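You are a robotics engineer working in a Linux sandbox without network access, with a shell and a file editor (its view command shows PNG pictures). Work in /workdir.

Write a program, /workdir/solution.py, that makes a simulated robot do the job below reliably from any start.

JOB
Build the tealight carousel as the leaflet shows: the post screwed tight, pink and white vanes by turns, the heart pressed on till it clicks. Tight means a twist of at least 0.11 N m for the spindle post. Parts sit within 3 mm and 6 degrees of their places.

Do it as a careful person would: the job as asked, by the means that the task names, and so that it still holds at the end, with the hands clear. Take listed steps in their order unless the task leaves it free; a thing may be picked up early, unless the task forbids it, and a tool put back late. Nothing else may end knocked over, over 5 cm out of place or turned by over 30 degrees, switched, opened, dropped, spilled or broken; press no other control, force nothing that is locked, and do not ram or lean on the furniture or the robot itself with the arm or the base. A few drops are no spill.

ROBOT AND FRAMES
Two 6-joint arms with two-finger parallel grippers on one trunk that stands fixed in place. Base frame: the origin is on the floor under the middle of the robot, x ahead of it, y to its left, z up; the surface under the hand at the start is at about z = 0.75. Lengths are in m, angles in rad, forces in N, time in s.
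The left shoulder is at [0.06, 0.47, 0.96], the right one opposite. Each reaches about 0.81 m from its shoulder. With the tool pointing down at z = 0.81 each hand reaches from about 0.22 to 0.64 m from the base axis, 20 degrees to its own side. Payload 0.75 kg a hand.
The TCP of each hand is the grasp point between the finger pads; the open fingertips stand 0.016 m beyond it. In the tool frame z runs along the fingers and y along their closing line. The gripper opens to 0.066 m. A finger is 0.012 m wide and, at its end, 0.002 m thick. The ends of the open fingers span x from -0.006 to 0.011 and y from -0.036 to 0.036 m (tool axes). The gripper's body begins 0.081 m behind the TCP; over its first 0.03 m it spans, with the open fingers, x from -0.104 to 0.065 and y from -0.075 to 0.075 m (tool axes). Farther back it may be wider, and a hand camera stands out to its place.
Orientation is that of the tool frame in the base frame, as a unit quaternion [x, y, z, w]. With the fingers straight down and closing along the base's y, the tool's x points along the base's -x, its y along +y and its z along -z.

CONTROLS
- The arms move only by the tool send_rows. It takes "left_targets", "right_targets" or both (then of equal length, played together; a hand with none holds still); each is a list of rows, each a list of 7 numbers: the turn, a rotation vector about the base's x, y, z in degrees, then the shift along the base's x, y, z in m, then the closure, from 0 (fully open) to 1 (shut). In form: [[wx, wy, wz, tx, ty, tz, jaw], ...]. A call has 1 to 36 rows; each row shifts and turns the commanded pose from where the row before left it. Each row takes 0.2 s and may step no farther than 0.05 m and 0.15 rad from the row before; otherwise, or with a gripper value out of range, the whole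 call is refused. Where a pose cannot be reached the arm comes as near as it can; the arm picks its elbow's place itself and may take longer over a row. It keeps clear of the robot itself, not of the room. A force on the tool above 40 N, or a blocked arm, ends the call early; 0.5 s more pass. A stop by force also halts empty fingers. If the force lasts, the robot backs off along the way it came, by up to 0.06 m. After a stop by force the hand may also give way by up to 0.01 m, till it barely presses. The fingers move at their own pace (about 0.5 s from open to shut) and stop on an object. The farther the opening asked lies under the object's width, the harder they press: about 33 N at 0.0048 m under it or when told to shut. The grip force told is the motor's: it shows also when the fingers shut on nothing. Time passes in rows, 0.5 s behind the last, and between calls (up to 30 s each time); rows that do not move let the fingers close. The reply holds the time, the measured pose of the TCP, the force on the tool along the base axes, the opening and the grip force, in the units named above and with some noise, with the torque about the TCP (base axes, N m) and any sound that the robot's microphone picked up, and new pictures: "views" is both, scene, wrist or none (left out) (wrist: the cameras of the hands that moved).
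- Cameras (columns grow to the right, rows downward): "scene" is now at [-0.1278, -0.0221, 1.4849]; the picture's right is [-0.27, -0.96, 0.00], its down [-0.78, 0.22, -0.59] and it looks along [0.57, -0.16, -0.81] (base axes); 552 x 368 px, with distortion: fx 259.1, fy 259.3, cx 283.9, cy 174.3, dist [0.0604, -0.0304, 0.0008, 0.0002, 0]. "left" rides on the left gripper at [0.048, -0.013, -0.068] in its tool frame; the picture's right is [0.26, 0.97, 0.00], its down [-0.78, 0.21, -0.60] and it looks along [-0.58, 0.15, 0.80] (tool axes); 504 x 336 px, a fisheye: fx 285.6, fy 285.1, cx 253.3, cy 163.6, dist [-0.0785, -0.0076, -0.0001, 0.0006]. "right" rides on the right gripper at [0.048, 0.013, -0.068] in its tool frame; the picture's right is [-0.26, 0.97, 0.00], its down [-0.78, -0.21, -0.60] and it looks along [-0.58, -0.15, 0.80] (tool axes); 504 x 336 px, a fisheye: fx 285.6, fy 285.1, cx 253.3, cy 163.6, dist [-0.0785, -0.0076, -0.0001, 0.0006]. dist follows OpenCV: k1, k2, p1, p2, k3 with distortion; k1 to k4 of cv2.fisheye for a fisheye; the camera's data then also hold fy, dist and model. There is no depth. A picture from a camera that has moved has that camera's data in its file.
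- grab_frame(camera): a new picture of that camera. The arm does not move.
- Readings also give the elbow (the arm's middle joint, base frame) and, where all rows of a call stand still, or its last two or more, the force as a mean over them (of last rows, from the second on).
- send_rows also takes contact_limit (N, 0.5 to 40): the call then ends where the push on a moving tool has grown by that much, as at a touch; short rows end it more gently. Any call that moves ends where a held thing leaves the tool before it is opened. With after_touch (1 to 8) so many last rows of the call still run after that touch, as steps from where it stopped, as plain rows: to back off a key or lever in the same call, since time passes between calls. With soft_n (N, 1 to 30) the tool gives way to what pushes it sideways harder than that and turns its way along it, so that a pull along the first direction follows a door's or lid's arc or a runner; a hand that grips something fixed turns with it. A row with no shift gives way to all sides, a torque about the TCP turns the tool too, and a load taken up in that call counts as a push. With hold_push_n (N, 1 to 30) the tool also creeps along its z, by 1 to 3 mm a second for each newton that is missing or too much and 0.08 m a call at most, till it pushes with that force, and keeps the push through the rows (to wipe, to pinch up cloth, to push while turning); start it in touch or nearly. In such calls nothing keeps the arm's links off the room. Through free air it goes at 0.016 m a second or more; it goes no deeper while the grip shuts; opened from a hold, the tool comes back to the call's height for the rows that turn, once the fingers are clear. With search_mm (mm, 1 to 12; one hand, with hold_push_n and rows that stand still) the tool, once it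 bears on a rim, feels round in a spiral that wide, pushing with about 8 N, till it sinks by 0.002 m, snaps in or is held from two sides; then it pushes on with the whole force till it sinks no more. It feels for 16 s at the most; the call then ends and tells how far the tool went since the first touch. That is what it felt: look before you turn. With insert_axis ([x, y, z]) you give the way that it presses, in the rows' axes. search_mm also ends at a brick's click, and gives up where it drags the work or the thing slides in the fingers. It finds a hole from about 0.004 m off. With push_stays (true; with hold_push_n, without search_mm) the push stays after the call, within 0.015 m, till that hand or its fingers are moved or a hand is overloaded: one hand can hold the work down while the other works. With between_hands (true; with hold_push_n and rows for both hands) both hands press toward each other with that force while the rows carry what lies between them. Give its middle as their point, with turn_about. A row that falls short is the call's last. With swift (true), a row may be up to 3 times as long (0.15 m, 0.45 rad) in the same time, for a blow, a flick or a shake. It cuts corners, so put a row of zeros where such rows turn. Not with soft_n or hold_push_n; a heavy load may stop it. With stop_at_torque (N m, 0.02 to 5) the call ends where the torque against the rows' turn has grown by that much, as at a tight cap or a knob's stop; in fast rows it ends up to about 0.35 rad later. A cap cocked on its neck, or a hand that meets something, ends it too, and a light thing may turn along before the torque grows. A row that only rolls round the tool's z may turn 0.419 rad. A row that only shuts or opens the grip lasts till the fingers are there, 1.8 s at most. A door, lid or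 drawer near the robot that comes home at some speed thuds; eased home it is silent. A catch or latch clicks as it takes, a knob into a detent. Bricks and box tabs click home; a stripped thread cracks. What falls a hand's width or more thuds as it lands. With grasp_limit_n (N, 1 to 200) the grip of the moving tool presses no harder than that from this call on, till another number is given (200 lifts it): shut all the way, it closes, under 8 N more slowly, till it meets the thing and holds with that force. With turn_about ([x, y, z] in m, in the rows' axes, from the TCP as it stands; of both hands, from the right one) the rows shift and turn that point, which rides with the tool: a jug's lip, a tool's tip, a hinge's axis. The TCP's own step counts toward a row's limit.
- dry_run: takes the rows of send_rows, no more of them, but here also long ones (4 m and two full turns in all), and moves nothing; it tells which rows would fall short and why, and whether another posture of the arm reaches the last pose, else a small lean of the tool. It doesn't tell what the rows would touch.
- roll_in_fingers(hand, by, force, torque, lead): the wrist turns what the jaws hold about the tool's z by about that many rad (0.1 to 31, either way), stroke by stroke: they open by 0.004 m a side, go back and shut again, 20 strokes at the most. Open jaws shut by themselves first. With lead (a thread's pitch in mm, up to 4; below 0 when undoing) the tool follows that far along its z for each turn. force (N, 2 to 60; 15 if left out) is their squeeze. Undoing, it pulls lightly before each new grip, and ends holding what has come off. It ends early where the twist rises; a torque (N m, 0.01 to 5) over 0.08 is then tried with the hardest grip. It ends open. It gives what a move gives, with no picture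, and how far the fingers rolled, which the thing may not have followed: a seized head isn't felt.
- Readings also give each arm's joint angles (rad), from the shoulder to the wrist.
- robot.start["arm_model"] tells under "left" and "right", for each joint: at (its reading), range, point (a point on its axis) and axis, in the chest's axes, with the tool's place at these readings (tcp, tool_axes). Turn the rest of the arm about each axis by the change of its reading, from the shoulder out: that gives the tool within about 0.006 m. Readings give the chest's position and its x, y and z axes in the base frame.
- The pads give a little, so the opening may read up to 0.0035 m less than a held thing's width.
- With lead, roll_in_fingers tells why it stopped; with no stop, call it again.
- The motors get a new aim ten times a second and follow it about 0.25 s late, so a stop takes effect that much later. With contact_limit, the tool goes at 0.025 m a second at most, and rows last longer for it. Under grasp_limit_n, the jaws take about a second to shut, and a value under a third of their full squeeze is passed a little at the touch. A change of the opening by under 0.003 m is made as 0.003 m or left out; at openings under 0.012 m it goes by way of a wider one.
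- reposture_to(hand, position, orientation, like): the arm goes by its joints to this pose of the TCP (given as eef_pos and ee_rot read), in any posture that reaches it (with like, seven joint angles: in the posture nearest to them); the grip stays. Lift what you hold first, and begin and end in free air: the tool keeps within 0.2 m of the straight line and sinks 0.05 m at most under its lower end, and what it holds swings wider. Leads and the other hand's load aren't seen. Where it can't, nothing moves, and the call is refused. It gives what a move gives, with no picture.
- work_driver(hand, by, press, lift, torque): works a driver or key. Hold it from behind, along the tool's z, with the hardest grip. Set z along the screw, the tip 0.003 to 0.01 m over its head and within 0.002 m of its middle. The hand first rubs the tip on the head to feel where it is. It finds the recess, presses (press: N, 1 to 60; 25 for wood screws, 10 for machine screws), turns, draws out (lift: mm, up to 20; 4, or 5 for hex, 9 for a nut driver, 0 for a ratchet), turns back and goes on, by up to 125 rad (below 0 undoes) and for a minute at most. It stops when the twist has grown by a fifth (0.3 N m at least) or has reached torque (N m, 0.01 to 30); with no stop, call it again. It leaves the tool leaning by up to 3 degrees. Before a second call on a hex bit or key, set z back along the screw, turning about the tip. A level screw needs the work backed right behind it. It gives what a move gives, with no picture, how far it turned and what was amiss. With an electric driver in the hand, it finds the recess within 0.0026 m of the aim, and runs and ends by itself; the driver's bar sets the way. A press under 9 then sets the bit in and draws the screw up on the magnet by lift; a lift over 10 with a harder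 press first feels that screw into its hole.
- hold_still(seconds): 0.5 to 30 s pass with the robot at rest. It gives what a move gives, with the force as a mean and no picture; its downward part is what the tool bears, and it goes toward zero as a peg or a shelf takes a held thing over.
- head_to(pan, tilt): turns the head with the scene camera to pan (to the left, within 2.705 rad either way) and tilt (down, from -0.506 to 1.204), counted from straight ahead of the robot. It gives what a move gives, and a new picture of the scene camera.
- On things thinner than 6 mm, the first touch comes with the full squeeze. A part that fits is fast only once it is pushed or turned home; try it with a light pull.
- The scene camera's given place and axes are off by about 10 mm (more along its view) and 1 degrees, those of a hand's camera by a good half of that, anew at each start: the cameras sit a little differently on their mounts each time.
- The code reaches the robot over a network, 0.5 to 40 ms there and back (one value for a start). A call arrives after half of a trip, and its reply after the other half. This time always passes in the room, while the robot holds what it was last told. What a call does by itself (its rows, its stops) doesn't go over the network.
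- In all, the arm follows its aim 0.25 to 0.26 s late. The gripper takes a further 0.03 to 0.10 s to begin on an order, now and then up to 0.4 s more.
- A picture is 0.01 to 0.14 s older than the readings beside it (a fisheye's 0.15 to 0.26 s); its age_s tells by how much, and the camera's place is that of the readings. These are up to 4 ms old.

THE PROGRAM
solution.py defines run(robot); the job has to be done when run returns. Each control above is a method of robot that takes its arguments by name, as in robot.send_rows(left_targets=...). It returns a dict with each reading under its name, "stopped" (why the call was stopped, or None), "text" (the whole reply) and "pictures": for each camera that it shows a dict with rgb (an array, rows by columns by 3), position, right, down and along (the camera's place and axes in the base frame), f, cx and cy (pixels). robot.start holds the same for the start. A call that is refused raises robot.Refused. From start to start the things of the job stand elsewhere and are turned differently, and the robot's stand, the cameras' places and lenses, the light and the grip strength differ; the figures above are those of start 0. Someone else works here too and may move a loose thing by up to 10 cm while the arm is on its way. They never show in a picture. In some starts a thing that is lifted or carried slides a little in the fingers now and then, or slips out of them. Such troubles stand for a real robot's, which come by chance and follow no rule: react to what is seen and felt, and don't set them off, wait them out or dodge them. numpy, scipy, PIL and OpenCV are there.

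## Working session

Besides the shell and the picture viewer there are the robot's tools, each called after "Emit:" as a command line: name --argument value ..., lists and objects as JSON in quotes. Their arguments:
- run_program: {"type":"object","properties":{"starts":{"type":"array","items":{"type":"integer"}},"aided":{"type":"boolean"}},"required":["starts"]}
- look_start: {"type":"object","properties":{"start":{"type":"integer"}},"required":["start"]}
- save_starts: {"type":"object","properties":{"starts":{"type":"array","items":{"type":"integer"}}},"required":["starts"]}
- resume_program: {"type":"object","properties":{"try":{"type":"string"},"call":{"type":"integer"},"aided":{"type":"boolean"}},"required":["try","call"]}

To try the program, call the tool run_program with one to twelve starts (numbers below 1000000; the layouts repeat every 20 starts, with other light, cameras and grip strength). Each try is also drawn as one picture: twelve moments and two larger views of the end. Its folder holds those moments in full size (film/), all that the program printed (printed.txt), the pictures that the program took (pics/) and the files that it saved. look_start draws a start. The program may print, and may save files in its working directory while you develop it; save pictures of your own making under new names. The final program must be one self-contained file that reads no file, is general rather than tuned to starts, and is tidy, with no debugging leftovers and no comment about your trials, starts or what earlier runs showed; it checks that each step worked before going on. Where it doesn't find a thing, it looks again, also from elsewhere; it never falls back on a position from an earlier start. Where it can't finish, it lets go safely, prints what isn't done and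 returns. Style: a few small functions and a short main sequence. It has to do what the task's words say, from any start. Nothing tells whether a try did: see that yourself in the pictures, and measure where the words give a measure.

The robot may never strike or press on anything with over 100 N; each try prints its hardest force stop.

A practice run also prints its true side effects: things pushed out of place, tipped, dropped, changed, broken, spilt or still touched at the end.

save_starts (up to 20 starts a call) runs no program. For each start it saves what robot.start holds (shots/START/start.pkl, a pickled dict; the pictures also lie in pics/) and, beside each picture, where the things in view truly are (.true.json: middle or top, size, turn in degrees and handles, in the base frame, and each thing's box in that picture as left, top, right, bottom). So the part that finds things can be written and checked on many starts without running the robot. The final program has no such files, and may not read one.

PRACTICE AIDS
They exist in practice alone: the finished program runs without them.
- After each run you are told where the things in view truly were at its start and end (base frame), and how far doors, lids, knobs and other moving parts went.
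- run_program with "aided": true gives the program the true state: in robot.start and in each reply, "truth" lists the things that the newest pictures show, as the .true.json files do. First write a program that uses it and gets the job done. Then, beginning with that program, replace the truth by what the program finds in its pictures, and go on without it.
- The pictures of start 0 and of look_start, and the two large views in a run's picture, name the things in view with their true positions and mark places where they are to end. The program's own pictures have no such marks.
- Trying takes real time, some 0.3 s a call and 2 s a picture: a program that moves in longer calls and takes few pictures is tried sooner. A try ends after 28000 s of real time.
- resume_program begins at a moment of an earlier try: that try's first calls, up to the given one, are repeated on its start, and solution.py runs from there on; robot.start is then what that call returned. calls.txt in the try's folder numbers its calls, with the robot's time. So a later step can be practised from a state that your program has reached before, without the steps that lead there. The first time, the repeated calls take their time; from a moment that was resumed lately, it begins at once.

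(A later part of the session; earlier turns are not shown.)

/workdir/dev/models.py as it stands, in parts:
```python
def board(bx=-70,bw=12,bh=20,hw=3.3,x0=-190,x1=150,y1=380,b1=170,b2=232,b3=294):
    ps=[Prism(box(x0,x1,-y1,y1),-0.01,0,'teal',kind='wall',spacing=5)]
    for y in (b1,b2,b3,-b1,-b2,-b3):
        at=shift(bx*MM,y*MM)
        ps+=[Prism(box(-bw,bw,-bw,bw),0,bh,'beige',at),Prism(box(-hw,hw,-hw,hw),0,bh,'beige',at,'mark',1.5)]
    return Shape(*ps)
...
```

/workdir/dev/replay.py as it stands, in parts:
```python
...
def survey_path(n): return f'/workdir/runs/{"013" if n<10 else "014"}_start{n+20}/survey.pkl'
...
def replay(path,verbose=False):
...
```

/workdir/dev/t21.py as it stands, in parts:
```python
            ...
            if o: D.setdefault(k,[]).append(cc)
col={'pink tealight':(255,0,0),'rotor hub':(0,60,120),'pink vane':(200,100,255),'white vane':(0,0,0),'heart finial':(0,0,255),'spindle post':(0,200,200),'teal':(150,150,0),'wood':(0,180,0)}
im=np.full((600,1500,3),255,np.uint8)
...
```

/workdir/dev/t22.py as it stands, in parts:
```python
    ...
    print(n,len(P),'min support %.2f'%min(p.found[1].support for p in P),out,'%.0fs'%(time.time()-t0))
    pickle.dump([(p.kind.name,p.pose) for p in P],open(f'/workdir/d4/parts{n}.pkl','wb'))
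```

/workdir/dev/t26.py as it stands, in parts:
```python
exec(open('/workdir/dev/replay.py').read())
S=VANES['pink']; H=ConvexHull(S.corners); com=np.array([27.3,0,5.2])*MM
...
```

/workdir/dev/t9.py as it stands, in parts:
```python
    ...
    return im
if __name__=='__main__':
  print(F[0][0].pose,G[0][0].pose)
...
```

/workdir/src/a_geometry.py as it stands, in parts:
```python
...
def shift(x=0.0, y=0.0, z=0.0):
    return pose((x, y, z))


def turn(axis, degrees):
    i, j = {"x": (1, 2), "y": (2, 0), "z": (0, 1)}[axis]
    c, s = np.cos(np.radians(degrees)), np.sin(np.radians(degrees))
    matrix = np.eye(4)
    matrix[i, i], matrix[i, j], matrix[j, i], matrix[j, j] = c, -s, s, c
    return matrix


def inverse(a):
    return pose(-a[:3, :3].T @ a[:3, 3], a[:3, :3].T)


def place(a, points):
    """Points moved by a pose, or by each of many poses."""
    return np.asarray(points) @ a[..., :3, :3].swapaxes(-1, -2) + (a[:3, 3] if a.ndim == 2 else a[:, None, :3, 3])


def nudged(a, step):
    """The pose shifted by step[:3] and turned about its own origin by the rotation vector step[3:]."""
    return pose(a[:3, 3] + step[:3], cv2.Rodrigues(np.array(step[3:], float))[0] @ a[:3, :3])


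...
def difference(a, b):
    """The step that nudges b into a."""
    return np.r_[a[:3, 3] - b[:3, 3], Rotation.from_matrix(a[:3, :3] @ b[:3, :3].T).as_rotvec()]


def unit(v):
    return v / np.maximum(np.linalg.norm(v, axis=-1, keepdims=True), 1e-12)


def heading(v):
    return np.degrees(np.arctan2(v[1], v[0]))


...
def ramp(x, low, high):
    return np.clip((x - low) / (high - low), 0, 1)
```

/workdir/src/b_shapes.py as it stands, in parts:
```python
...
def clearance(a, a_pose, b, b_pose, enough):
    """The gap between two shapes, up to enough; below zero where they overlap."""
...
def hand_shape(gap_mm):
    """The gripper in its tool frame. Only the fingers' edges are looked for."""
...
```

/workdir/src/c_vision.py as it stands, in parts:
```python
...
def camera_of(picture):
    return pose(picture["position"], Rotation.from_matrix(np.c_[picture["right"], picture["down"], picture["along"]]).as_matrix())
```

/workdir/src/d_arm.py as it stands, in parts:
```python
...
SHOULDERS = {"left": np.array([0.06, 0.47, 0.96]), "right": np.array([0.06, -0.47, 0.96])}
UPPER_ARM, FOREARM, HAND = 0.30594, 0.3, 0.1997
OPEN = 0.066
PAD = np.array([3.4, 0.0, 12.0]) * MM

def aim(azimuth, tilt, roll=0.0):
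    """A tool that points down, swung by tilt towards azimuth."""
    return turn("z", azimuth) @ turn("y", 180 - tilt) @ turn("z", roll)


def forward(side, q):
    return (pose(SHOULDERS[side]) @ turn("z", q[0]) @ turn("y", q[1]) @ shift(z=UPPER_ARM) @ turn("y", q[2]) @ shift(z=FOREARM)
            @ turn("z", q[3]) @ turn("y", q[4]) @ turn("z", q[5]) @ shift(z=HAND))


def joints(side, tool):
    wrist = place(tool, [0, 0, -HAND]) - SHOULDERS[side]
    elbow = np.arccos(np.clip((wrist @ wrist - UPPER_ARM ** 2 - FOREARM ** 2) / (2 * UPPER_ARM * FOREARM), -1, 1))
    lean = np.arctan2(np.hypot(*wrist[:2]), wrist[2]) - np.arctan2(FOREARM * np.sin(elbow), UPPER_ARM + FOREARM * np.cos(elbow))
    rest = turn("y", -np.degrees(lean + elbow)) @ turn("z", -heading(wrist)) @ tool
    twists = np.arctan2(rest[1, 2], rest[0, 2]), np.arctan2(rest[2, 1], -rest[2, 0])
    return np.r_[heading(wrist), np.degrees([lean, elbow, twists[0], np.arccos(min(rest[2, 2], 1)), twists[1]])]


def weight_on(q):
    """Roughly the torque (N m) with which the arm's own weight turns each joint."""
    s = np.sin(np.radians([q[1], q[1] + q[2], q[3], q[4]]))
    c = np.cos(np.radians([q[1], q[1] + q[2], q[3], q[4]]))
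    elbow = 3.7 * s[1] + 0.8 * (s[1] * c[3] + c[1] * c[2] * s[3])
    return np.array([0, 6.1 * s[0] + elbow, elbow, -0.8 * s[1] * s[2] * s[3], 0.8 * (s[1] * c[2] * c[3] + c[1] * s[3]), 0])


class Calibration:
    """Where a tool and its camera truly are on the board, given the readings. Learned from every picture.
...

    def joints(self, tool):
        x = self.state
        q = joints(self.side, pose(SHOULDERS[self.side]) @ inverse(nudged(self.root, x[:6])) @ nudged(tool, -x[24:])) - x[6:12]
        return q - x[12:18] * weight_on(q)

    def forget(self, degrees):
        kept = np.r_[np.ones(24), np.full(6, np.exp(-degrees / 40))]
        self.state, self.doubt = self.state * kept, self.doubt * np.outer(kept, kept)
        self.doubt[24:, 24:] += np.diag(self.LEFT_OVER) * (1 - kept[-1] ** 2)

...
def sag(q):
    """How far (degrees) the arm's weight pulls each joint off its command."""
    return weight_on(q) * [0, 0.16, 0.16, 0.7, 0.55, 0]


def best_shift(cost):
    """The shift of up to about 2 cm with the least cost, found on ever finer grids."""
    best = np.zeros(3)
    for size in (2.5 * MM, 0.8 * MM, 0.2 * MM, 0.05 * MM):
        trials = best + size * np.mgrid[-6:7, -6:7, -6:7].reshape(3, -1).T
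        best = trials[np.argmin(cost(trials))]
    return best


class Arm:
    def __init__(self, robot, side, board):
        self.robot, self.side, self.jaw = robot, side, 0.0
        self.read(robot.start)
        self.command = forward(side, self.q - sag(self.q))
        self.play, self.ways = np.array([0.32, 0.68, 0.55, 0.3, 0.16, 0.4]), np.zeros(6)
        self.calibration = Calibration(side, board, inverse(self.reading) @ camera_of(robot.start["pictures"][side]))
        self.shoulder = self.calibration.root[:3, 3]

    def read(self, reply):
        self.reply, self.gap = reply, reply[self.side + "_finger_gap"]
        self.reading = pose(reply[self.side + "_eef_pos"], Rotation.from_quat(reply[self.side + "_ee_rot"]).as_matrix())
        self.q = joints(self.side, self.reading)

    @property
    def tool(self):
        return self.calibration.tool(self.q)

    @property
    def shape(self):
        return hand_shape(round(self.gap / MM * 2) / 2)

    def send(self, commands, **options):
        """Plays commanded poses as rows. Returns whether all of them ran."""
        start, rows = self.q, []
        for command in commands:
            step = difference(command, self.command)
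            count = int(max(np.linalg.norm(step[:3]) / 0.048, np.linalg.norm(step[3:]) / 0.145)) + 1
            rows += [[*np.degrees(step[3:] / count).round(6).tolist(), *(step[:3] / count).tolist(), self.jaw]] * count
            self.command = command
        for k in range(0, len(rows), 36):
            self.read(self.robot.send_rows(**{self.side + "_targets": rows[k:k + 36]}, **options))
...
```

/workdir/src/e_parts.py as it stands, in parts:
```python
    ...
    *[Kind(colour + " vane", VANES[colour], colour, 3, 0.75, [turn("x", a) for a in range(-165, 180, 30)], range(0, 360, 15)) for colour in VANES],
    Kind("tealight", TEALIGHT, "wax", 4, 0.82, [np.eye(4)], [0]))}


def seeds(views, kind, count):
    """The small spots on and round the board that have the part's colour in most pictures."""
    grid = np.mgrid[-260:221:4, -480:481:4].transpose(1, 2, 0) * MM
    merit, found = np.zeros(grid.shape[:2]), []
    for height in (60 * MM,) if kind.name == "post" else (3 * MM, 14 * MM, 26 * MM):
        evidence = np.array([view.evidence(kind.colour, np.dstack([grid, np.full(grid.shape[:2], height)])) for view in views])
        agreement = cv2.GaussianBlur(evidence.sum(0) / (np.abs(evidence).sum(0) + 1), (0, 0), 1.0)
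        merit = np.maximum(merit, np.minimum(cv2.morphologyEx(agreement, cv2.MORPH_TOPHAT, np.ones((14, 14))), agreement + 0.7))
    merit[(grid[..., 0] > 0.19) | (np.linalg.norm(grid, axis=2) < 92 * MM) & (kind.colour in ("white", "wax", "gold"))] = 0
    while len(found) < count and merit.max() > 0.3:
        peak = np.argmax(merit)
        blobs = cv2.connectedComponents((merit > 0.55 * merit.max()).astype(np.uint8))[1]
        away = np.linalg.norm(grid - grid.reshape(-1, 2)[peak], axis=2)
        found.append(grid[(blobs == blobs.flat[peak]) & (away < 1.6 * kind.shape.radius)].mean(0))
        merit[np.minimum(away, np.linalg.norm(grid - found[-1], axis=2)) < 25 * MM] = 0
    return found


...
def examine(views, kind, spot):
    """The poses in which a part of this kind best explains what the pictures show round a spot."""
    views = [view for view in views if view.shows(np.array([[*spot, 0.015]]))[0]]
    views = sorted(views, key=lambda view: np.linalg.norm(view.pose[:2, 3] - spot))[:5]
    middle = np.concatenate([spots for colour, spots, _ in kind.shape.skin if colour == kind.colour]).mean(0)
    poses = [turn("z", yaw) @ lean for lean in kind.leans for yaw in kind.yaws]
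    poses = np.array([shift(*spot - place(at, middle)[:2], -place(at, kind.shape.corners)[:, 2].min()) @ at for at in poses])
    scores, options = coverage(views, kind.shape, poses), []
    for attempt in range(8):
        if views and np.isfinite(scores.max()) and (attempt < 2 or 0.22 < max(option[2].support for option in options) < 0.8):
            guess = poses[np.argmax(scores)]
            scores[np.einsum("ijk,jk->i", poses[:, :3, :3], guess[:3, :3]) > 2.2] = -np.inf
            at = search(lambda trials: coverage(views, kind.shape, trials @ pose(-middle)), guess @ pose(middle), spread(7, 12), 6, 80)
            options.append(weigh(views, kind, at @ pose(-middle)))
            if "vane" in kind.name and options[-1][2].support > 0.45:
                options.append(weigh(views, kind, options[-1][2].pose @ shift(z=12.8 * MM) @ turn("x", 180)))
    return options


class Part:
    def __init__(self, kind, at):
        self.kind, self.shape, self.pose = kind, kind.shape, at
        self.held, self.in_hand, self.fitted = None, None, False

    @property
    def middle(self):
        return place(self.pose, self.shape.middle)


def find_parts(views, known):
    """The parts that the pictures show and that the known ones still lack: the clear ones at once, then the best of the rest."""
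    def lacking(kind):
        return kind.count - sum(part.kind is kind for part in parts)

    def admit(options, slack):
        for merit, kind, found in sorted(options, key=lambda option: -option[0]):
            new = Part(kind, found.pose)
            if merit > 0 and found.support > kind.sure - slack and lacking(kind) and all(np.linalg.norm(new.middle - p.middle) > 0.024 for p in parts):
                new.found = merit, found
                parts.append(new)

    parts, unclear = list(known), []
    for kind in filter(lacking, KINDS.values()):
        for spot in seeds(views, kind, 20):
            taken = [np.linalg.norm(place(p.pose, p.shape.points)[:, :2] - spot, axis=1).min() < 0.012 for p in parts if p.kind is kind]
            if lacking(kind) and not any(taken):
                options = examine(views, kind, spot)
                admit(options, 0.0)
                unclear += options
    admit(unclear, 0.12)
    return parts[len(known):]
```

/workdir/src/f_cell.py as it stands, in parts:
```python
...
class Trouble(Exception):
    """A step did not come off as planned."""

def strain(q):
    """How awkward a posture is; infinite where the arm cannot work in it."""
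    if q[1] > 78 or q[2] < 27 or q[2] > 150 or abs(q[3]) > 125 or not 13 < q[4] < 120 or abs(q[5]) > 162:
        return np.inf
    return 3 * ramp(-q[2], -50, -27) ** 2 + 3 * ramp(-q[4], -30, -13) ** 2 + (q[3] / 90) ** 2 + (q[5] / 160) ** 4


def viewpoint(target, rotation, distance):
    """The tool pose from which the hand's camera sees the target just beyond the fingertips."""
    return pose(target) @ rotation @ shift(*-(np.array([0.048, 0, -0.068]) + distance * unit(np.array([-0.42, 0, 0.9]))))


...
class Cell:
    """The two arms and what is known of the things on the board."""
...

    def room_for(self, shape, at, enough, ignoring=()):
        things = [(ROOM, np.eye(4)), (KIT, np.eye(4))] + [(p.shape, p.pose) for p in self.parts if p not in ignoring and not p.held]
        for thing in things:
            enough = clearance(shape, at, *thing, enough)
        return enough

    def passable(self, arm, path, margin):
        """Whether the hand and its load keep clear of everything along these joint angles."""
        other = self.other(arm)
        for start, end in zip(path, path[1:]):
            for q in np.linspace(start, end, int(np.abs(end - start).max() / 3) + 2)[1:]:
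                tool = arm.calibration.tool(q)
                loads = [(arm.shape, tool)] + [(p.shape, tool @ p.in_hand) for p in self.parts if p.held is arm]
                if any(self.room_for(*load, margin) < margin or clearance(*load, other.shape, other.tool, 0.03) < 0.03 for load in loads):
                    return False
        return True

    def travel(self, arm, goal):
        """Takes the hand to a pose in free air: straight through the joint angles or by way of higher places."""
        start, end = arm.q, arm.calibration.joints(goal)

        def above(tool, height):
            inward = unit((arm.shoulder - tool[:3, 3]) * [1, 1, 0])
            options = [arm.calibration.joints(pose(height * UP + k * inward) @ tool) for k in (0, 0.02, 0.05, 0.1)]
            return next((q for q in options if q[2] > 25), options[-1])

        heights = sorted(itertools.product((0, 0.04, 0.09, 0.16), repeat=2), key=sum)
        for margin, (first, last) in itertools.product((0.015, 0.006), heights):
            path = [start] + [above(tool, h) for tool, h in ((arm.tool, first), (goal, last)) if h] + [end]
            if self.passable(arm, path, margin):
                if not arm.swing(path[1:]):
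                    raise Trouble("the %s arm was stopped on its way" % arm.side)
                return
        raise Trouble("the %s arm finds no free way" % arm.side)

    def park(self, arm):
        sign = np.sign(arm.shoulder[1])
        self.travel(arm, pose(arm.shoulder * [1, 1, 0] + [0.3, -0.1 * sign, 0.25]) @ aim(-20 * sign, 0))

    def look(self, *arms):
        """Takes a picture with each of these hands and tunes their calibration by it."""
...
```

```bash
cd /workdir && python3 - <<'E'
s=open('src/d_arm.py').read()
s=s.replace("PAD = np.array([3.4, 0.0, 12.0]) * MM","TIP = np.array([3.4, 0.0, 14.9]) * MM")
i=s.index('def joints(side'); j=s.index('def weight_on')
s=s[:i]+'''def joints(side, tool):
    """The joint angles for a tool pose, or for each of many."""
    x, y, z = np.moveaxis(tool[..., :3, 3] - HAND * tool[..., :3, 2] - SHOULDERS[side], -1, 0)
    elbow = np.arccos(np.clip((x * x + y * y + z * z - UPPER_ARM ** 2 - FOREARM ** 2) / (2 * UPPER_ARM * FOREARM), -1, 1))
    waist = np.arctan2(y, x)
    lean = np.arctan2(np.hypot(x, y), z) - np.arctan2(FOREARM * np.sin(elbow), UPPER_ARM + FOREARM * np.cos(elbow))
    cw, sw, cp, sp = (f(a)[..., None] for a in (waist, lean + elbow) for f in (np.cos, np.sin))
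    ahead, aside, up = cw * tool[..., 0, :3] + sw * tool[..., 1, :3], cw * tool[..., 1, :3] - sw * tool[..., 0, :3], tool[..., 2, :3]
    across, along = cp * ahead - sp * up, sp * ahead + cp * up
    wrist = np.arctan2(aside[..., 2], across[..., 2]), np.arccos(np.clip(along[..., 2], -1, 1)), np.arctan2(along[..., 1], -along[..., 0])
    return np.degrees(np.stack([waist, lean, elbow, *wrist], -1))


'''+s[j:]
s=s.replace('''    def joints(self, tool):
        x = self.state
        q = joints(self.side, pose(SHOULDERS[self.side]) @ inverse(nudged(self.root, x[:6])) @ nudged(tool, -x[24:])) - x[6:12]
        return q - x[12:18] * weight_on(q)
''','''    def rough_joints(self, tools):
        return joints(self.side, pose(SHOULDERS[self.side]) @ inverse(nudged(self.root, self.state[:6])) @ tools) - self.state[6:12]

    def joints(self, tool):
        q = self.rough_joints(nudged(tool, -self.state[24:]))
        return q - self.state[12:18] * weight_on(q - self.state[12:18] * weight_on(q))
''')
i=s.index('def best_shift')
s=s[:i]+'''def best_shift(cost):
    """The shift of up to about 2 cm with the least cost, found on ever finer grids."""
    best = np.zeros(3)
    for size in (2.5 * MM, 0.8 * MM, 0.2 * MM, 0.05 * MM):
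        trials = best + size * np.mgrid[-6:7, -6:7, -6:7].reshape(3, -1).T
        best = trials[np.argmin(cost(trials))]
    return best


class Arm:
    """One arm. A joint follows its command only once that has crossed the joint's play, so each move leads by that much."""

    def __init__(self, robot, side, board):
        self.robot, self.side, self.jaw = robot, side, 0.0
        self.read(robot.start)
        self.command = forward(side, self.q - sag(self.q))
        self.widths = np.array([0.32, 0.8, 0.6, 0.28, 0.16, 0.36])
        self.unsure = np.array([np.diag([0.5, 0.2 * width]) ** 2 for width in self.widths])
        self.calibration = Calibration(side, board, inverse(self.reading) @ camera_of(robot.start["pictures"][side]))
        self.shoulder = self.calibration.root[:3, 3]

    def read(self, reply):
        self.reply, self.gap = reply, reply[self.side + "_finger_gap"]
        mirror = 1 if self.side == "right" else -1
        counts = np.degrees(np.delete(reply[self.side + "_joint angles"], 2)) * [mirror, 1, 1, mirror, 1, mirror] + [0, 11.24, -11.15, 0, 0, 0]
        self.reading = pose(reply[self.side + "_eef_pos"], forward(self.side, counts)[:3, :3])
        self.q = joints(self.side, self.reading)

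    @property
    def tool(self):
        return self.calibration.tool(self.q)

    @property
    def shape(self):
        return hand_shape(round(self.gap / MM))

    def play(self, q):
        return self.widths * [1, 0.2 + weight_on(q)[1] / 9, 1, 1, 1, 1]

    def send(self, commands, **options):
        """Plays commanded poses as rows. Returns whether all of them ran."""
        start, rows = self.q, []
        for command in commands:
            step = difference(command, self.command)
            count = int(max(np.linalg.norm(step[:3]) / 0.048, np.linalg.norm(step[3:]) / 0.145)) + 1
            rows += [[*np.degrees(step[3:] / count).round(6).tolist(), *(step[:3] / count).tolist(), self.jaw]] * count
            self.command = command
        for k in range(0, len(rows), 36):
            self.read(self.robot.send_rows(**{self.side + "_targets": rows[k:k + 36]}, **options))
            if self.reply["stopped"]:
                self.command = forward(self.side, self.q - sag(self.q))
                self.unsure[:, 0, 0] += 1
                break
        moved = np.linalg.norm(self.q - start)
        self.unsure[:, 0, 0] += min(moved, 60) / 600
        self.calibration.forget(moved)
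        return not self.reply["stopped"]

    def correct(self, ways, misses, noise):
        """Joints that were pushed show where the command truly stands and how wide their play is."""
        slopes = np.c_[np.abs(ways), -ways]
        spreads = np.einsum("jab,jb->ja", self.unsure, slopes)
        gains = spreads / ((slopes * spreads).sum(1) + np.square(noise))[:, None]
        self.unsure -= gains[:, :, None] * spreads[:, None]
        self.command = forward(self.side, joints(self.side, self.command) + gains[:, 0] * misses)
        self.widths = np.maximum(self.widths + gains[:, 1] * misses, 0.1)

    def swing(self, path, free=True, pace=0.035):
        """Runs through joint angles and rests in the middle of the play. Only a free move teaches the arm its play."""
        last, commands = self.q, []
        for goal in path:
            stride = difference(forward(self.side, goal), forward(self.side, last))
            count = int(max(np.linalg.norm(stride[:3]) / pace, np.abs(goal - last).max() / (160 * pace))) + 1
            ways = np.sign(goal - last) * (np.abs(goal - last) > 0.12)
            commands += [q - sag(q) + ways * self.play(q) for q in np.linspace(last, goal, count + 1)[1:]]
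            last = goal
        commands += [commands[-1]] * 2 + [last - sag(last)]
        done = self.send([forward(self.side, q) for q in commands])
        if done and free:
            self.correct(ways, self.q - last, [0.08, 0.1, 0.15, 0.2, 0.2, 0.2])
        return done

    def line(self, goal, free=True, pace=0.008):
        """Takes the tool along a straight line."""
        start = self.tool
        step = difference(goal, start)
        count = int(max(np.linalg.norm(step[:3]) / pace, np.linalg.norm(step[3:]) / 0.06)) + 1
        return self.swing([self.calibration.joints(nudged(start, step * k / count)) for k in range(1, count + 1)], free)

    def slide(self, offset, point=TIP, free=True, pace=0.003):
        """Shifts a point of the tool by a few mm. The command does not turn, which keeps the motors' aim steadier."""
        q, command, commands, play = self.q, self.command, [], self.play(self.q)
        start = place(self.calibration.tool(q), point)
        count = int(np.linalg.norm(offset) / pace) + 1
        for k in range(1, count + 1):
            here = place(self.calibration.tool(q), point)
            lever = np.array([place(self.calibration.tool(q + axis / 100), point) - here for axis in np.eye(6)]) * 100
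            slack = joints(self.side, command) + sag(q) - q
            rates = np.array([joints(self.side, pose(MM * axis) @ command) + sag(q) - q - slack for axis in np.eye(3)]) / MM

            def moves(shifts):
                pull = slack + shifts @ rates
                return pull - np.clip(pull, -play, play)

            def tension(shifts):
                return (((slack + shifts @ rates) / play) ** 4).sum(-1)

            wanted = start + np.multiply(offset, k / count) - here
            step = best_shift(lambda s: ((moves(s) @ lever - wanted) ** 2).sum(-1) / MM ** 2 + 0.02 * (moves(s) ** 2).sum(-1) + 1e-4 * tension(s))
            command, moved = pose(step) @ command, moves(step)
            q, slack = q + moved, slack + step @ rates - moved
            commands.append(command)
        ways, before = np.sign(moved) * (np.abs(moved) > 0.005), self.q
        done = self.send(commands + [command] * 2 + [pose(best_shift(tension)) @ command])
        if done and free:
            self.unsure[:, 0, 0] += 0.03 ** 2
            self.correct(np.where(np.abs(self.q - q) > 0.12, np.sign(self.q - before), ways), self.q - q, [0.06, 0.08, 0.16, 0.1, 0.14, 0.1])
        return done

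    def trim(self, goal, point, within, tries=6):
        """Brings a point of the tool to within so many mm (level, upright) of where the goal pose has it."""
        for _ in range(tries):
            miss = place(goal, point) - place(self.tool, point)
            if np.hypot(*miss[:2]) < within[0] * MM and abs(miss[2]) < within[1] * MM:
                return True
            self.slide(miss, point) if np.linalg.norm(miss) < 5 * MM else self.line(goal)
        return False

    def grip(self, gap, force=200):
        self.jaw = float(np.clip(1 - gap / OPEN, 0, 1))
        self.send([self.command], grasp_limit_n=force)
'''
open('src/d_arm.py','w').write(s)

s=open('src/e_parts.py').read()
i=s.index('class Part'); j=s.index('def find_parts')
s=s[:i]+'''class Part:
    """A loose thing. Its pose is kept in the frame of the tool that holds it, if one does."""

    def __init__(self, kind, at):
        self.kind, self.shape, self.at, self.holder, self.done = kind, kind.shape, at, None, False

    @property
    def pose(self):
        return self.holder.tool @ self.at if self.holder else self.at

    @property
    def middle(self):
        return place(self.pose, self.shape.middle)

    def put(self, at, holder=None):
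        self.at, self.holder = inverse(holder.tool) @ at if holder else at, holder


'''+s[j:]
i=s.index('Kind = '); j=s.index('def seeds')
s=s[:i]+'''Grasp = namedtuple("Grasp", "tool width fits")
Kind = namedtuple("Kind", "name shape colour count sure force grasps rests leans yaws")


def pinches(point, width, frames, leans, fits=True, rolls=(0,)):
    """Grasps with the fingertips at a point (mm) of the part. Those that fit serve to set it into its place."""
    return [Grasp(pose(np.multiply(point, MM)) @ frame @ aim(0, lean, roll) @ pose(-TIP), width * MM, fits)
            for frame in frames for lean in leans for roll in rolls]


def about(start, step):
    return [turn("z", yaw) for yaw in range(start, 360, step)]


def lying(roll, pitch=0):
    return turn("y", pitch) @ turn("x", roll)


LEVEL = [np.eye(4)]
VANE_GRASPS = (pinches((3, 0, 4.5), 9.6, LEVEL, (-46, -38, -30, -22, 22, 30, 38, 46), True, (0, 180))
               + pinches((17, 0, 4.5), 9.6, LEVEL, (-30, -15, 0, 15), False, (0, 180))
               + pinches((17, 0, 8.1), 9.6, [lying(180)], (-15, 0, 15), False, (0, 180))
               + pinches((16, 1.5, 6.3), 12.6, [lying(90)], (-25, -12, 0, 12, 25), False, (0, 180))
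               + pinches((16, -1.5, 6.3), 12.6, [lying(-90)], (-15, 0, 15), False, (0, 180)))
HEART_GRASPS = [grasp for sign in (1, -1) for leans, fits in (((36, 44, 52), True), ((70, 85, 100), False))
                for grasp in pinches((0, 1.5 * sign, 8.5), 15.8, [turn("z", 90 * sign)], leans, fits, (0, 180))]
KINDS = {kind.name: kind for kind in (
    Kind("post", POST, "gold", 1, 0.62, 200, pinches((0, 0, 82), 24.2, about(0, 15), (32, 38, 45)), LEVEL, LEVEL, [0]),
    Kind("hub", HUB, "brown", 1, 0.62, 200, pinches((0, 0, 7), 57.2, about(30, 60), (15, 25, 32, 40, 48)), LEVEL, LEVEL, range(0, 60, 15)),
    Kind("heart", HEART, "red", 1, 0.62, 200, HEART_GRASPS, [lying(94), lying(-94)], [lying(94)], range(0, 360, 20)),
    *[Kind(colour + " vane", VANES[colour], colour, 3, 0.75, 200, VANE_GRASPS, [lying(-38, 11), lying(-74, -6)],
           [lying(roll) for roll in range(-165, 180, 30)], range(0, 360, 15)) for colour in VANES],
    Kind("tealight", TEALIGHT, "wax", 4, 0.82, 12, pinches((0, 0, 10.5), 38, about(0, 20), (0, 12, 24, 34)), LEVEL, LEVEL, [0]))}


def grounded(shape, at):
    """The pose raised or lowered till the shape just touches the board."""
    return shift(z=-place(at, shape.corners)[:, 2].min()) @ at


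'''+s[j:]
s=s.replace('''    poses = np.array([shift(*spot - place(at, middle)[:2], -place(at, kind.shape.corners)[:, 2].min()) @ at for at in poses])''','''    poses = np.array([shift(*spot - place(at, middle)[:2]) @ grounded(kind.shape, at) for at in poses])''')
open('src/e_parts.py','w').write(s)

s=open('src/f_cell.py').read()
i=s.index('def strain'); j=s.index('def viewpoint')
s=s[:i]+'''def strain(q):
    """How awkward a posture is; infinite where the arm cannot work in it."""
    _, lean, elbow, twist, pitch, roll = np.moveaxis(q, -1, 0)
    works = (lean < 78) & (elbow > 25) & (elbow < 150) & (np.abs(twist) < 125) & (pitch > 13) & (pitch < 120) & (np.abs(roll) < 162)
    return np.where(works, 3 * ramp(-elbow, -50, -25) ** 2 + 3 * ramp(-pitch, -30, -13) ** 2 + (twist / 90) ** 2 + (roll / 160) ** 4, np.inf)


'''+s[j:]
i=s.index('    def room_for'); j=s.index('    def park')
s=s[:i]+'''    def room_for(self, shape, at, enough, ignoring=()):
        things = [(ROOM, np.eye(4)), (KIT, np.eye(4))] + [(p.shape, p.pose) for p in self.parts if p not in ignoring and not p.holder]
        for thing in things:
            enough = clearance(shape, at, *thing, enough)
        return enough

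    def bulk(self, arm, tool):
        """The hand and its load at a tool pose."""
        return [(arm.shape, tool)] + [(p.shape, tool @ p.at) for p in self.parts if p.holder is arm]

    def leeway(self, arm, tool, enough):
        """How far the hand and its load keep from everything at a tool pose; the other hand counts as wider than it is."""
        other = self.other(arm)
        for load in self.bulk(arm, tool):
            enough = self.room_for(*load, enough)
            for thing in self.bulk(other, other.tool):
                enough = clearance(*load, *thing, enough + 0.025) - 0.025
        return enough

    def travel(self, arm, goal):
        """Takes the hand to a pose in free air: straight through the joint angles or by way of higher places."""
        def above(tool, height):
            inward = unit((arm.shoulder - tool[:3, 3]) * [1, 1, 0])
            options = [arm.calibration.joints(pose(height * UP + k * inward) @ tool) for k in (0, 0.02, 0.05, 0.1)]
            return next((q for q in options if q[2] > 25), options[-1])

        def passable(path, margin):
            return all(self.leeway(arm, arm.calibration.tool(q), margin + MM) >= margin for start, end in zip(path, path[1:])
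                       for q in np.linspace(start, end, int(np.abs(end - start).max() / 2.5) + 2)[1:])

        ends = min(self.leeway(arm, tool, 0.02) for tool in (arm.tool, goal))
        heights = sorted(itertools.product((0, 0.04, 0.09, 0.16), repeat=2), key=sum)
        for margin, (first, last) in itertools.product((ends - 3 * MM, min(ends - 3 * MM, 6 * MM)), heights):
            path = [arm.q] + [above(tool, h) for tool, h in ((arm.tool, first), (goal, last)) if h] + [arm.calibration.joints(goal)]
            if passable(path, margin):
                if not arm.swing(path[1:]):
                    raise Trouble("the %s arm was stopped on its way" % arm.side)
                return
        raise Trouble("the %s arm finds no free way" % arm.side)

'''+s[j:]
s=s.replace('''        self.travel(arm, pose(arm.shoulder * [1, 1, 0] + [0.3, -0.1 * sign, 0.25]) @ aim(-20 * sign, 0))''','''        aside = pose(arm.shoulder * [1, 1, 0] + [0.26, -0.02 * sign, 0.25]) @ aim(-5 * sign, 0)
        if np.linalg.norm(difference(aside, arm.tool)[:3]) > 0.03:
            self.travel(arm, aside)''')
open('src/f_cell.py','w').write(s)
E
cat > src/g_plan.py <<'E'


# ---------------------------------------------------------------- choosing grasps

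SPARE = 0.011
Carry = namedtuple("Carry", "arm grasp to final")


def opening(grasp):
    return min(grasp.width + SPARE, OPEN)


def resting_places(cell, part):
    """Poses on free spots of the board in which the part could be put down for a new grasp."""
    shape, places = part.shape, []
    things = np.concatenate([KIT.points[KIT.points[:, 2] > MM]] + [place(p.pose, p.shape.points) for p in cell.parts if p is not part])
    for spot in itertools.product(np.arange(-0.14, 0.101, 0.04), np.arange(-0.32, 0.321, 0.04)):
        if np.linalg.norm(spot) > 0.1 and np.linalg.norm(things[:, :2] - spot, axis=1).min() > shape.radius + 0.006:
            for at in (yaw @ rest for rest in part.kind.rests for yaw in about(0, 20)):
                places.append(shift(*spot - place(at, shape.middle)[:2]) @ grounded(shape, at))
    return places


def plan(cell, part, goals):
    """The first carry on the easiest way to one of the goals, where need be by putting the part down and grasping it anew."""
    holds = list(itertools.product(cell.arms.values(), part.kind.grasps))
    for places, margin in (([], 4 * MM), (resting_places(cell, part), 4 * MM), (resting_places(cell, part), MM)):
        poses = np.array([part.pose, *goals, *places])
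        final = np.isin(np.arange(len(poses)), np.arange(len(goals)) + 1)
        costs = np.empty((len(poses), len(holds)))
        for h, (arm, grasp) in enumerate(holds):
            tools = poses @ grasp.tool
            low = place(tools, hand_shape(round(opening(grasp) / MM)).corners)[..., 2].min(1) < np.where(np.arange(len(poses)), margin, -0.009)
            costs[:, h] = np.where(low | (final & (not grasp.fits)), np.inf, strain(arm.calibration.rough_joints(tools)))
        checked = set()
        while route := easiest(costs, final):
            unchecked = [step for step in route if step not in checked]
            if not unchecked:
                return Carry(*holds[route[1][1]], poses[route[1][0]], final[route[1][0]])
            for p, h in unchecked:
                grasp, need = holds[h][1], min(margin, MM) if final[p] else margin
                hand = hand_shape(round(opening(grasp) / MM))
                checked.add((p, h))
                if any(cell.room_for(hand, poses[p] @ grasp.tool @ shift(z=-back), 2 * need, [part]) < need for back in (0, 0.012, 0.03)):
                    costs[p, h] = np.inf
                    break
    raise Trouble("no grasp takes the %s to its place" % part.kind.name)


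def easiest(costs, final, carries=4):
    """The cheapest chain of (pose, hold) pairs that leads from the first pose to a final one."""
    ahead = [np.where(final, 0.0, np.inf)]
    for _ in range(carries):
        ahead.append(np.minimum(ahead[0], (costs + (costs + ahead[-1][:, None]).min(0)).min(1) + 4))
    p, route = 0, []
    while np.isfinite(ahead.pop()[p]) and not final[p]:
        totals = costs[p] + costs + ahead[-1][:, None]
        to, h = np.unravel_index(np.argmin(totals), totals.shape)
        route += [(p, h), (to, h)]
        p = to
    return route
E
cat > dev/t27.py <<'E'
exec(open('/workdir/dev/replay.py').read())
import sys
def fake(n):
    fn=f'/workdir/d4/cell{n}.pkl'
    if not os.path.exists(fn):
        cell=replay(survey_path(n))[0]; pickle.dump({h:(a.calibration.state,a.calibration.root,a.calibration.mount,a.reply) for h,a in cell.arms.items()},open(fn,'wb'))
    D=pickle.load(open(fn,'rb')); cell=Cell.__new__(Cell); cell.arms={}
    for h in SHOULDERS:
        a=Arm.__new__(Arm); a.side=h; a.read(D[h][3]); a.calibration=Calibration(h,np.eye(4),D[h][2]); a.calibration.state,a.calibration.root=D[h][:2]; a.shoulder=a.calibration.root[:3,3]; cell.arms[h]=a
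    cell.parts=[Part(KINDS[k],a) for k,a in pickle.load(open(f'/workdir/d4/parts{n}.pkl','rb'))]
    return cell
def do(cell,p,goals):
    s=''
    for k in range(5):
        try: c=plan(cell,p,goals)
        except Trouble: p.done=True; u=p.pose[2]; p.put(goals[0]); return s+'FAIL(%d)'%np.degrees(np.arctan2(u[1],u[2]))
        s+=c.arm.side[0].upper()+('' if c.final else '>'); st=max(strain(c.arm.calibration.rough_joints(np.array([p.pose@c.grasp.tool,c.to@c.grasp.tool])))); p.put(c.to)
        if st>2: s+='!'
        if c.final: p.done=True; return s
if __name__=='__main__':
  for n in map(int,sys.argv[1:]):
    cell=fake(n); t0=time.time(); out=[]; K=lambda k:[p for p in cell.parts if p.kind.name==k]
    free=list(RINGS)
    for p in K('tealight'):
        out.append(do(cell,p,[r@y for r in free for y in about(0,20)])); free=[r for r in free if np.linalg.norm(r[:3,3]-p.pose[:3,3])>.01]
    out.append('post '+do(cell,K('post')[0],[shift(z=.0203)@y for y in about(0,15)]))
    hub=K('hub')[0]; out.append('hub '+do(cell,hub,[shift(z=.1157)@y for y in about(0,10)]))
    free=list(range(6))
    for name in ('pink vane','white vane'):
        for p in K(name):
            ok=[k for k in free if len(free)==6 or name[0]=='w' or k%2==first%2]
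            out.append(name[0]+do(cell,p,[hub.pose@SOCKETS[k] for k in ok])); k=min(ok,key=lambda k:np.linalg.norm((hub.pose@SOCKETS[k])[:3,3]-p.pose[:3,3])); first=k; free.remove(k)
    out.append('heart '+do(cell,K('heart')[0],[shift(z=.146)@y for y in about(0,15)]))
    print(n,' '.join(out),'%.0fs'%(time.time()-t0),flush=True)
E
export OMP_NUM_THREADS=1; (timeout 500 python3 dev/t27.py 0 1 2 3 4 5 6 7 8 9 > /tmp/a.txt 2>&1 & timeout 500 python3 dev/t27.py 10 11 12 13 14 15 16 17 18 19 > /tmp/b.txt 2>&1; wait); cat /tmp/a.txt /tmp/b.txt
```

```text
0 R R R R post L hub R pR>R pL>R pFAIL(-82) wR>R wFAIL(-74) wFAIL(-74) heart R>L 8s
1 L R L R post L hub R>L pR pL>L pR>!L>L wL>L wFAIL(0) wFAIL(-73) heart FAIL(94) 9s
2 L R L L post L hub R pL pFAIL(-71) pR>L wL>L wL>R wFAIL(-1) heart R 7s
3 L R R L post L hub R pR>R pL>L>L pR>R wL>R wFAIL(-74) wFAIL(-2) heart R>R 7s
4 L L L L post L hub R pR>L! pL pR>L wL>L wFAIL(-74) wR! heart R 7s
5 L L L L post L hub R pR>L pL>L pR>R wL>L wR>R wFAIL(-74) heart R 8s
6 L L L R post L hub R pL>L pR>R pR>L>L wR>L wL>R wFAIL(3) heart FAIL(94) 6s
7 L R L R post L hub R pL>L pR pR! wL>R wFAIL(-1) wFAIL(-18) heart R 5s
8 R R R R post L hub R pL>!R pR>R! pFAIL(-37) wFAIL(-37) wL>R>R! wFAIL(-48) heart FAIL(94) 5s
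9 L L L L post L hub R>L pL>L pR>L pFAIL(0) wL>L wL>R! wFAIL(-2) heart R>!R 6s
10 L L L L post L hub R pL>L pR>L pR>R wL>L wL>R wFAIL(-74) heart R>R 9s
11 R R R R post L hub R pL>L pR>R pR>R wL>L wR wFAIL(-73) heart R 6s
12 L R R R post L hub R pL>R pR>R pR>L wR>R wFAIL(-73) wFAIL(-73) heart R 9s
13 R R R L post L hub R pR>R pR>L pL>L>R! wFAIL(-38) wL>R wFAIL(-73) heart R 9s
14 L R R R post L hub R pR>R pR pL>L wFAIL(-73) wL>R wFAIL(-37) heart R 5s
15 L R L L post L hub R>L pR>L pL! pR>R wL wFAIL(-73) wFAIL(0) heart R>R 8s
16 L L L L post L hub R pL>L pR>L pR>L wL>L wFAIL(-73) wFAIL(-1) heart FAIL(96) 7s
17 L L L L post L hub R pL>L pR>L pR>L wL wL wFAIL(-28) heart FAIL(94) 6s
18 R L L R post L hub R pL>L pFAIL(-38) pR>R wL>L wR>R wFAIL(-33) heart FAIL(94) 7s
19 L L L R post L hub R pL>L pFAIL(-74) pFAIL(-30) wL>L wFAIL(168) wR>R heart R 6s
```

```bash
cd /workdir && cat > dev/t28.py <<'E'
import sys; sys.argv=sys.argv[:1]
exec(open('/workdir/dev/t27.py').read().split("if __name__")[0])
V=VANES['pink']
print('static clearance of hand at final pose: post hub neighbours(60) others own')
for g in VANE_GRASPS[:16]:
    hs=hand_shape(round(opening(g)/MM)); T=shift(z=.1157)@SOCKETS[0]@g.tool
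    print(g.tool[:3,2].round(2),g.tool[:3,0].round(2),*['%.1f'%(1000*min(clearance(hs,T@shift(z=-b),s,a,.02) for b in (0,.012,.03) for a in A)) for s,A in ((POST,[shift(z=.0203)]),(HUB,[shift(z=.1157)]),(V,[shift(z=.1157)@SOCKETS[k] for k in (1,5)]),(V,[shift(z=.1157)@SOCKETS[k] for k in (2,3,4)]),(V,[shift(z=.1157)@SOCKETS[0]]))])
for n in (8,4,1):
    cell=fake(n)
    for arm in cell.arms.values():
        print(n,arm.side,'D %.3f'%np.linalg.norm(arm.shoulder[:2]),'az %.0f'%heading(-arm.shoulder))
        for az in range(-180,180,15):
            S=[strain(arm.calibration.rough_joints(shift(z=.1157)@turn('z',az)@SOCKETS[0]@g.tool)) for g in VANE_GRASPS[:16]]
            if min(S)<9: print('  ',az,'%.1f'%min(S),[int(np.degrees(np.arcsin(g.tool[0,2]))) for g,s in zip(VANE_GRASPS,S) if s<9],end=';')
        print()
E
python3 dev/t28.py
```

```text
static clearance of hand at final pose: post hub neighbours(60) others own
[-0.72  0.   -0.69] [-0.69  0.    0.72] 13.9 0.9 6.4 18.6 0.7
[-0.72  0.   -0.69] [ 0.69  0.   -0.72] 14.9 1.0 6.1 18.5 4.4
[-0.62  0.   -0.79] [-0.79  0.    0.62] 13.8 1.5 5.8 18.1 4.2
[-0.62  0.   -0.79] [ 0.79  0.   -0.62] 15.0 1.5 5.5 18.0 5.0
[-0.5   0.   -0.87] [-0.87  0.    0.5 ] 14.0 1.7 5.2 17.8 5.0
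[-0.5   0.   -0.87] [ 0.87  0.   -0.5 ] 15.3 1.6 4.7 17.7 5.0
[-0.37  0.   -0.93] [-0.93  0.    0.37] 14.8 2.5 4.6 17.6 5.0
[-0.37  0.   -0.93] [ 0.93  0.   -0.37] 16.2 2.5 3.7 17.4 5.0
[ 0.37  0.   -0.93] [-0.93  0.   -0.37] 8.7 2.7 -1.3 9.4 5.0
[ 0.37  0.   -0.93] [0.93 0.   0.37] 8.5 2.6 -2.4 7.9 5.0
[ 0.5   0.   -0.87] [-0.87  0.   -0.5 ] 7.3 2.0 -2.4 7.7 5.0
[ 0.5   0.   -0.87] [0.87 0.   0.5 ] 7.3 2.0 -3.0 6.3 5.0
[ 0.62  0.   -0.79] [-0.79  0.   -0.62] 7.1 1.5 -3.6 6.0 5.1
[ 0.62  0.   -0.79] [0.79 0.   0.62] 7.1 1.5 -3.2 3.7 5.1
[ 0.72  0.   -0.69] [-0.69  0.   -0.72] 6.9 1.0 -3.5 3.3 5.0
[ 0.72  0.   -0.69] [0.69 0.   0.72] 6.9 0.9 -3.8 -0.3 5.0
8 left D 0.701 az -49
   105 1.3 [-46, -46];   120 0.2 [-46, -46, -37, -37];   135 0.0 [-46, -37];   150 0.3 [-46, -46, -37, -37];   165 2.0 [-46, -46];
8 right D 0.630 az 40
   -180 0.1 [-46, -46, -37, -37, -30, -30, -22, -22];   -165 0.1 [-46, -46, -37, -37, -30, -30, -22, -22];   -150 0.0 [-46, -46, -37, -37, -30, -30, -22];   -135 0.0 [-46, -46, -37, -30, -22];   -120 0.0 [-46, -46, -37, -37, -30, -30, -22, -22];   -105 0.1 [-46, -46, -37, -37, -30, -30, -22, -22];   -90 0.2 [-46, -46, -37, -37, -30, -30, -22, -22];   -75 2.1 [-46, -46, -37];   -15 0.9 [38, 38, 46, 46];   0 0.3 [29, 29, 38, 38, 46, 46];   15 0.1 [29, 29, 38, 38, 46, 46];   30 0.0 [29, 38, 38, 46, 46];   45 0.0 [29, 38, 46];   60 0.1 [22, 29, 29, 38, 38, 46, 46];   75 0.2 [29, 29, 38, 38, 46, 46];   90 0.5 [29, 38, 38, 46, 46];   165 0.4 [-46, -46, -37, -37, -30, -30, -22];
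4 left D 0.554 az -43
   -180 0.1 [-46, -46, -37, -37, -30, -30, -22, -22];   -165 0.1 [-46, -46, -37, -37, -30, -30, -22, -22];   -150 0.5 [-46, -46, -37, -37, -30, -30, -22, -22];   -120 1.4 [22, 29, 29, 38, 38, 46, 46];   -105 0.3 [22, 22, 29, 29, 38, 38, 46, 46];   -90 0.1 [22, 22, 29, 29, 38, 38, 46, 46];   -75 0.1 [22, 22, 29, 29, 38, 38, 46, 46];   -60 0.0 [22, 22, 29, 29, 38, 38, 46, 46];   -45 0.0 [22, 29, 38, 46, 46];   -30 0.0 [22, 29, 38, 38, 46, 46];   -15 0.1 [22, 22, 29, 29, 38, 38, 46, 46];   0 0.1 [22, 22, 29, 29, 38, 38, 46, 46];   15 0.3 [22, 22, 29, 29, 38, 38, 46, 46];   30 0.6 [22, 22, 29, 29, 38, 38, 46, 46];   60 1.8 [-46, -46, -37, -37, -30, -30, -22, -22];   75 0.2 [-46, -46, -37, -37, -30, -30, -22, -22];   90 0.1 [-46, -46, -37, -37, -30, -30, -22, -22];   105 0.0 [-46, -46, -37, -37, -30, -30, -22, -22];   120 0.0 [-46, -46, -37, -37, -30, -30, -22, -22];   135 0.0 [-37, -30, -22];   150 0.0 [-46, -46, -37, -37, -30, -30, -22];   165 0.0 [-46, -46, -37, -37, -30, -30, -22, -22];
4 right D 0.697 az 54
   -165 1.2 [-46, -46, -37];   -150 0.2 [-46, -46, -37, -37, -30];   -135 0.1 [-46, -46, -37, -30];   -120 0.1 [-46, -46, -37, -30];   -105 0.2 [-46, -46, -37, -37, -30];   -90 1.2 [-46, -46, -37];   30 2.5 [46, 46];   45 1.3 [46];   60 1.3 [46];   75 2.5 [46, 46];
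1 left D 0.649 az -43
   -180 0.2 [-46, -46, -37, -37, -30, -30];   -165 1.5 [-46, -46, -37];   -90 1.6 [46, 46];   -75 0.3 [38, 38, 46, 46];   -60 0.1 [29, 29, 38, 38, 46, 46];   -45 0.1 [29, 38, 46];   -30 0.1 [29, 38, 38, 46, 46];   -15 0.2 [29, 38, 38, 46, 46];   0 0.7 [38, 38, 46, 46];   90 0.4 [-46, -46, -37, -37, -30, -30];   105 0.2 [-46, -46, -37, -37, -30, -30, -22, -22];   120 0.0 [-46, -46, -37, -37, -30, -30, -22, -22];   135 0.0 [-46, -37, -30, -22];   150 0.0 [-46, -46, -37, -37, -30, -30, -22];   165 0.1 [-46, -46, -37, -37, -30, -30, -22, -22];
1 right D 0.688 az 46
   -165 0.4 [-46, -46, -37, -37];   -150 0.1 [-46, -46, -37, -37, -30, -30];   -135 0.0 [-46, -37, -30];   -120 0.1 [-46, -46, -37, -37, -30, -30];   -105 0.3 [-46, -46, -37, -37];   -90 2.5 [-46, -46];   30 1.7 [46, 46];   45 1.0 [46];   60 1.5 [46, 46];   75 3.4 [46];
```

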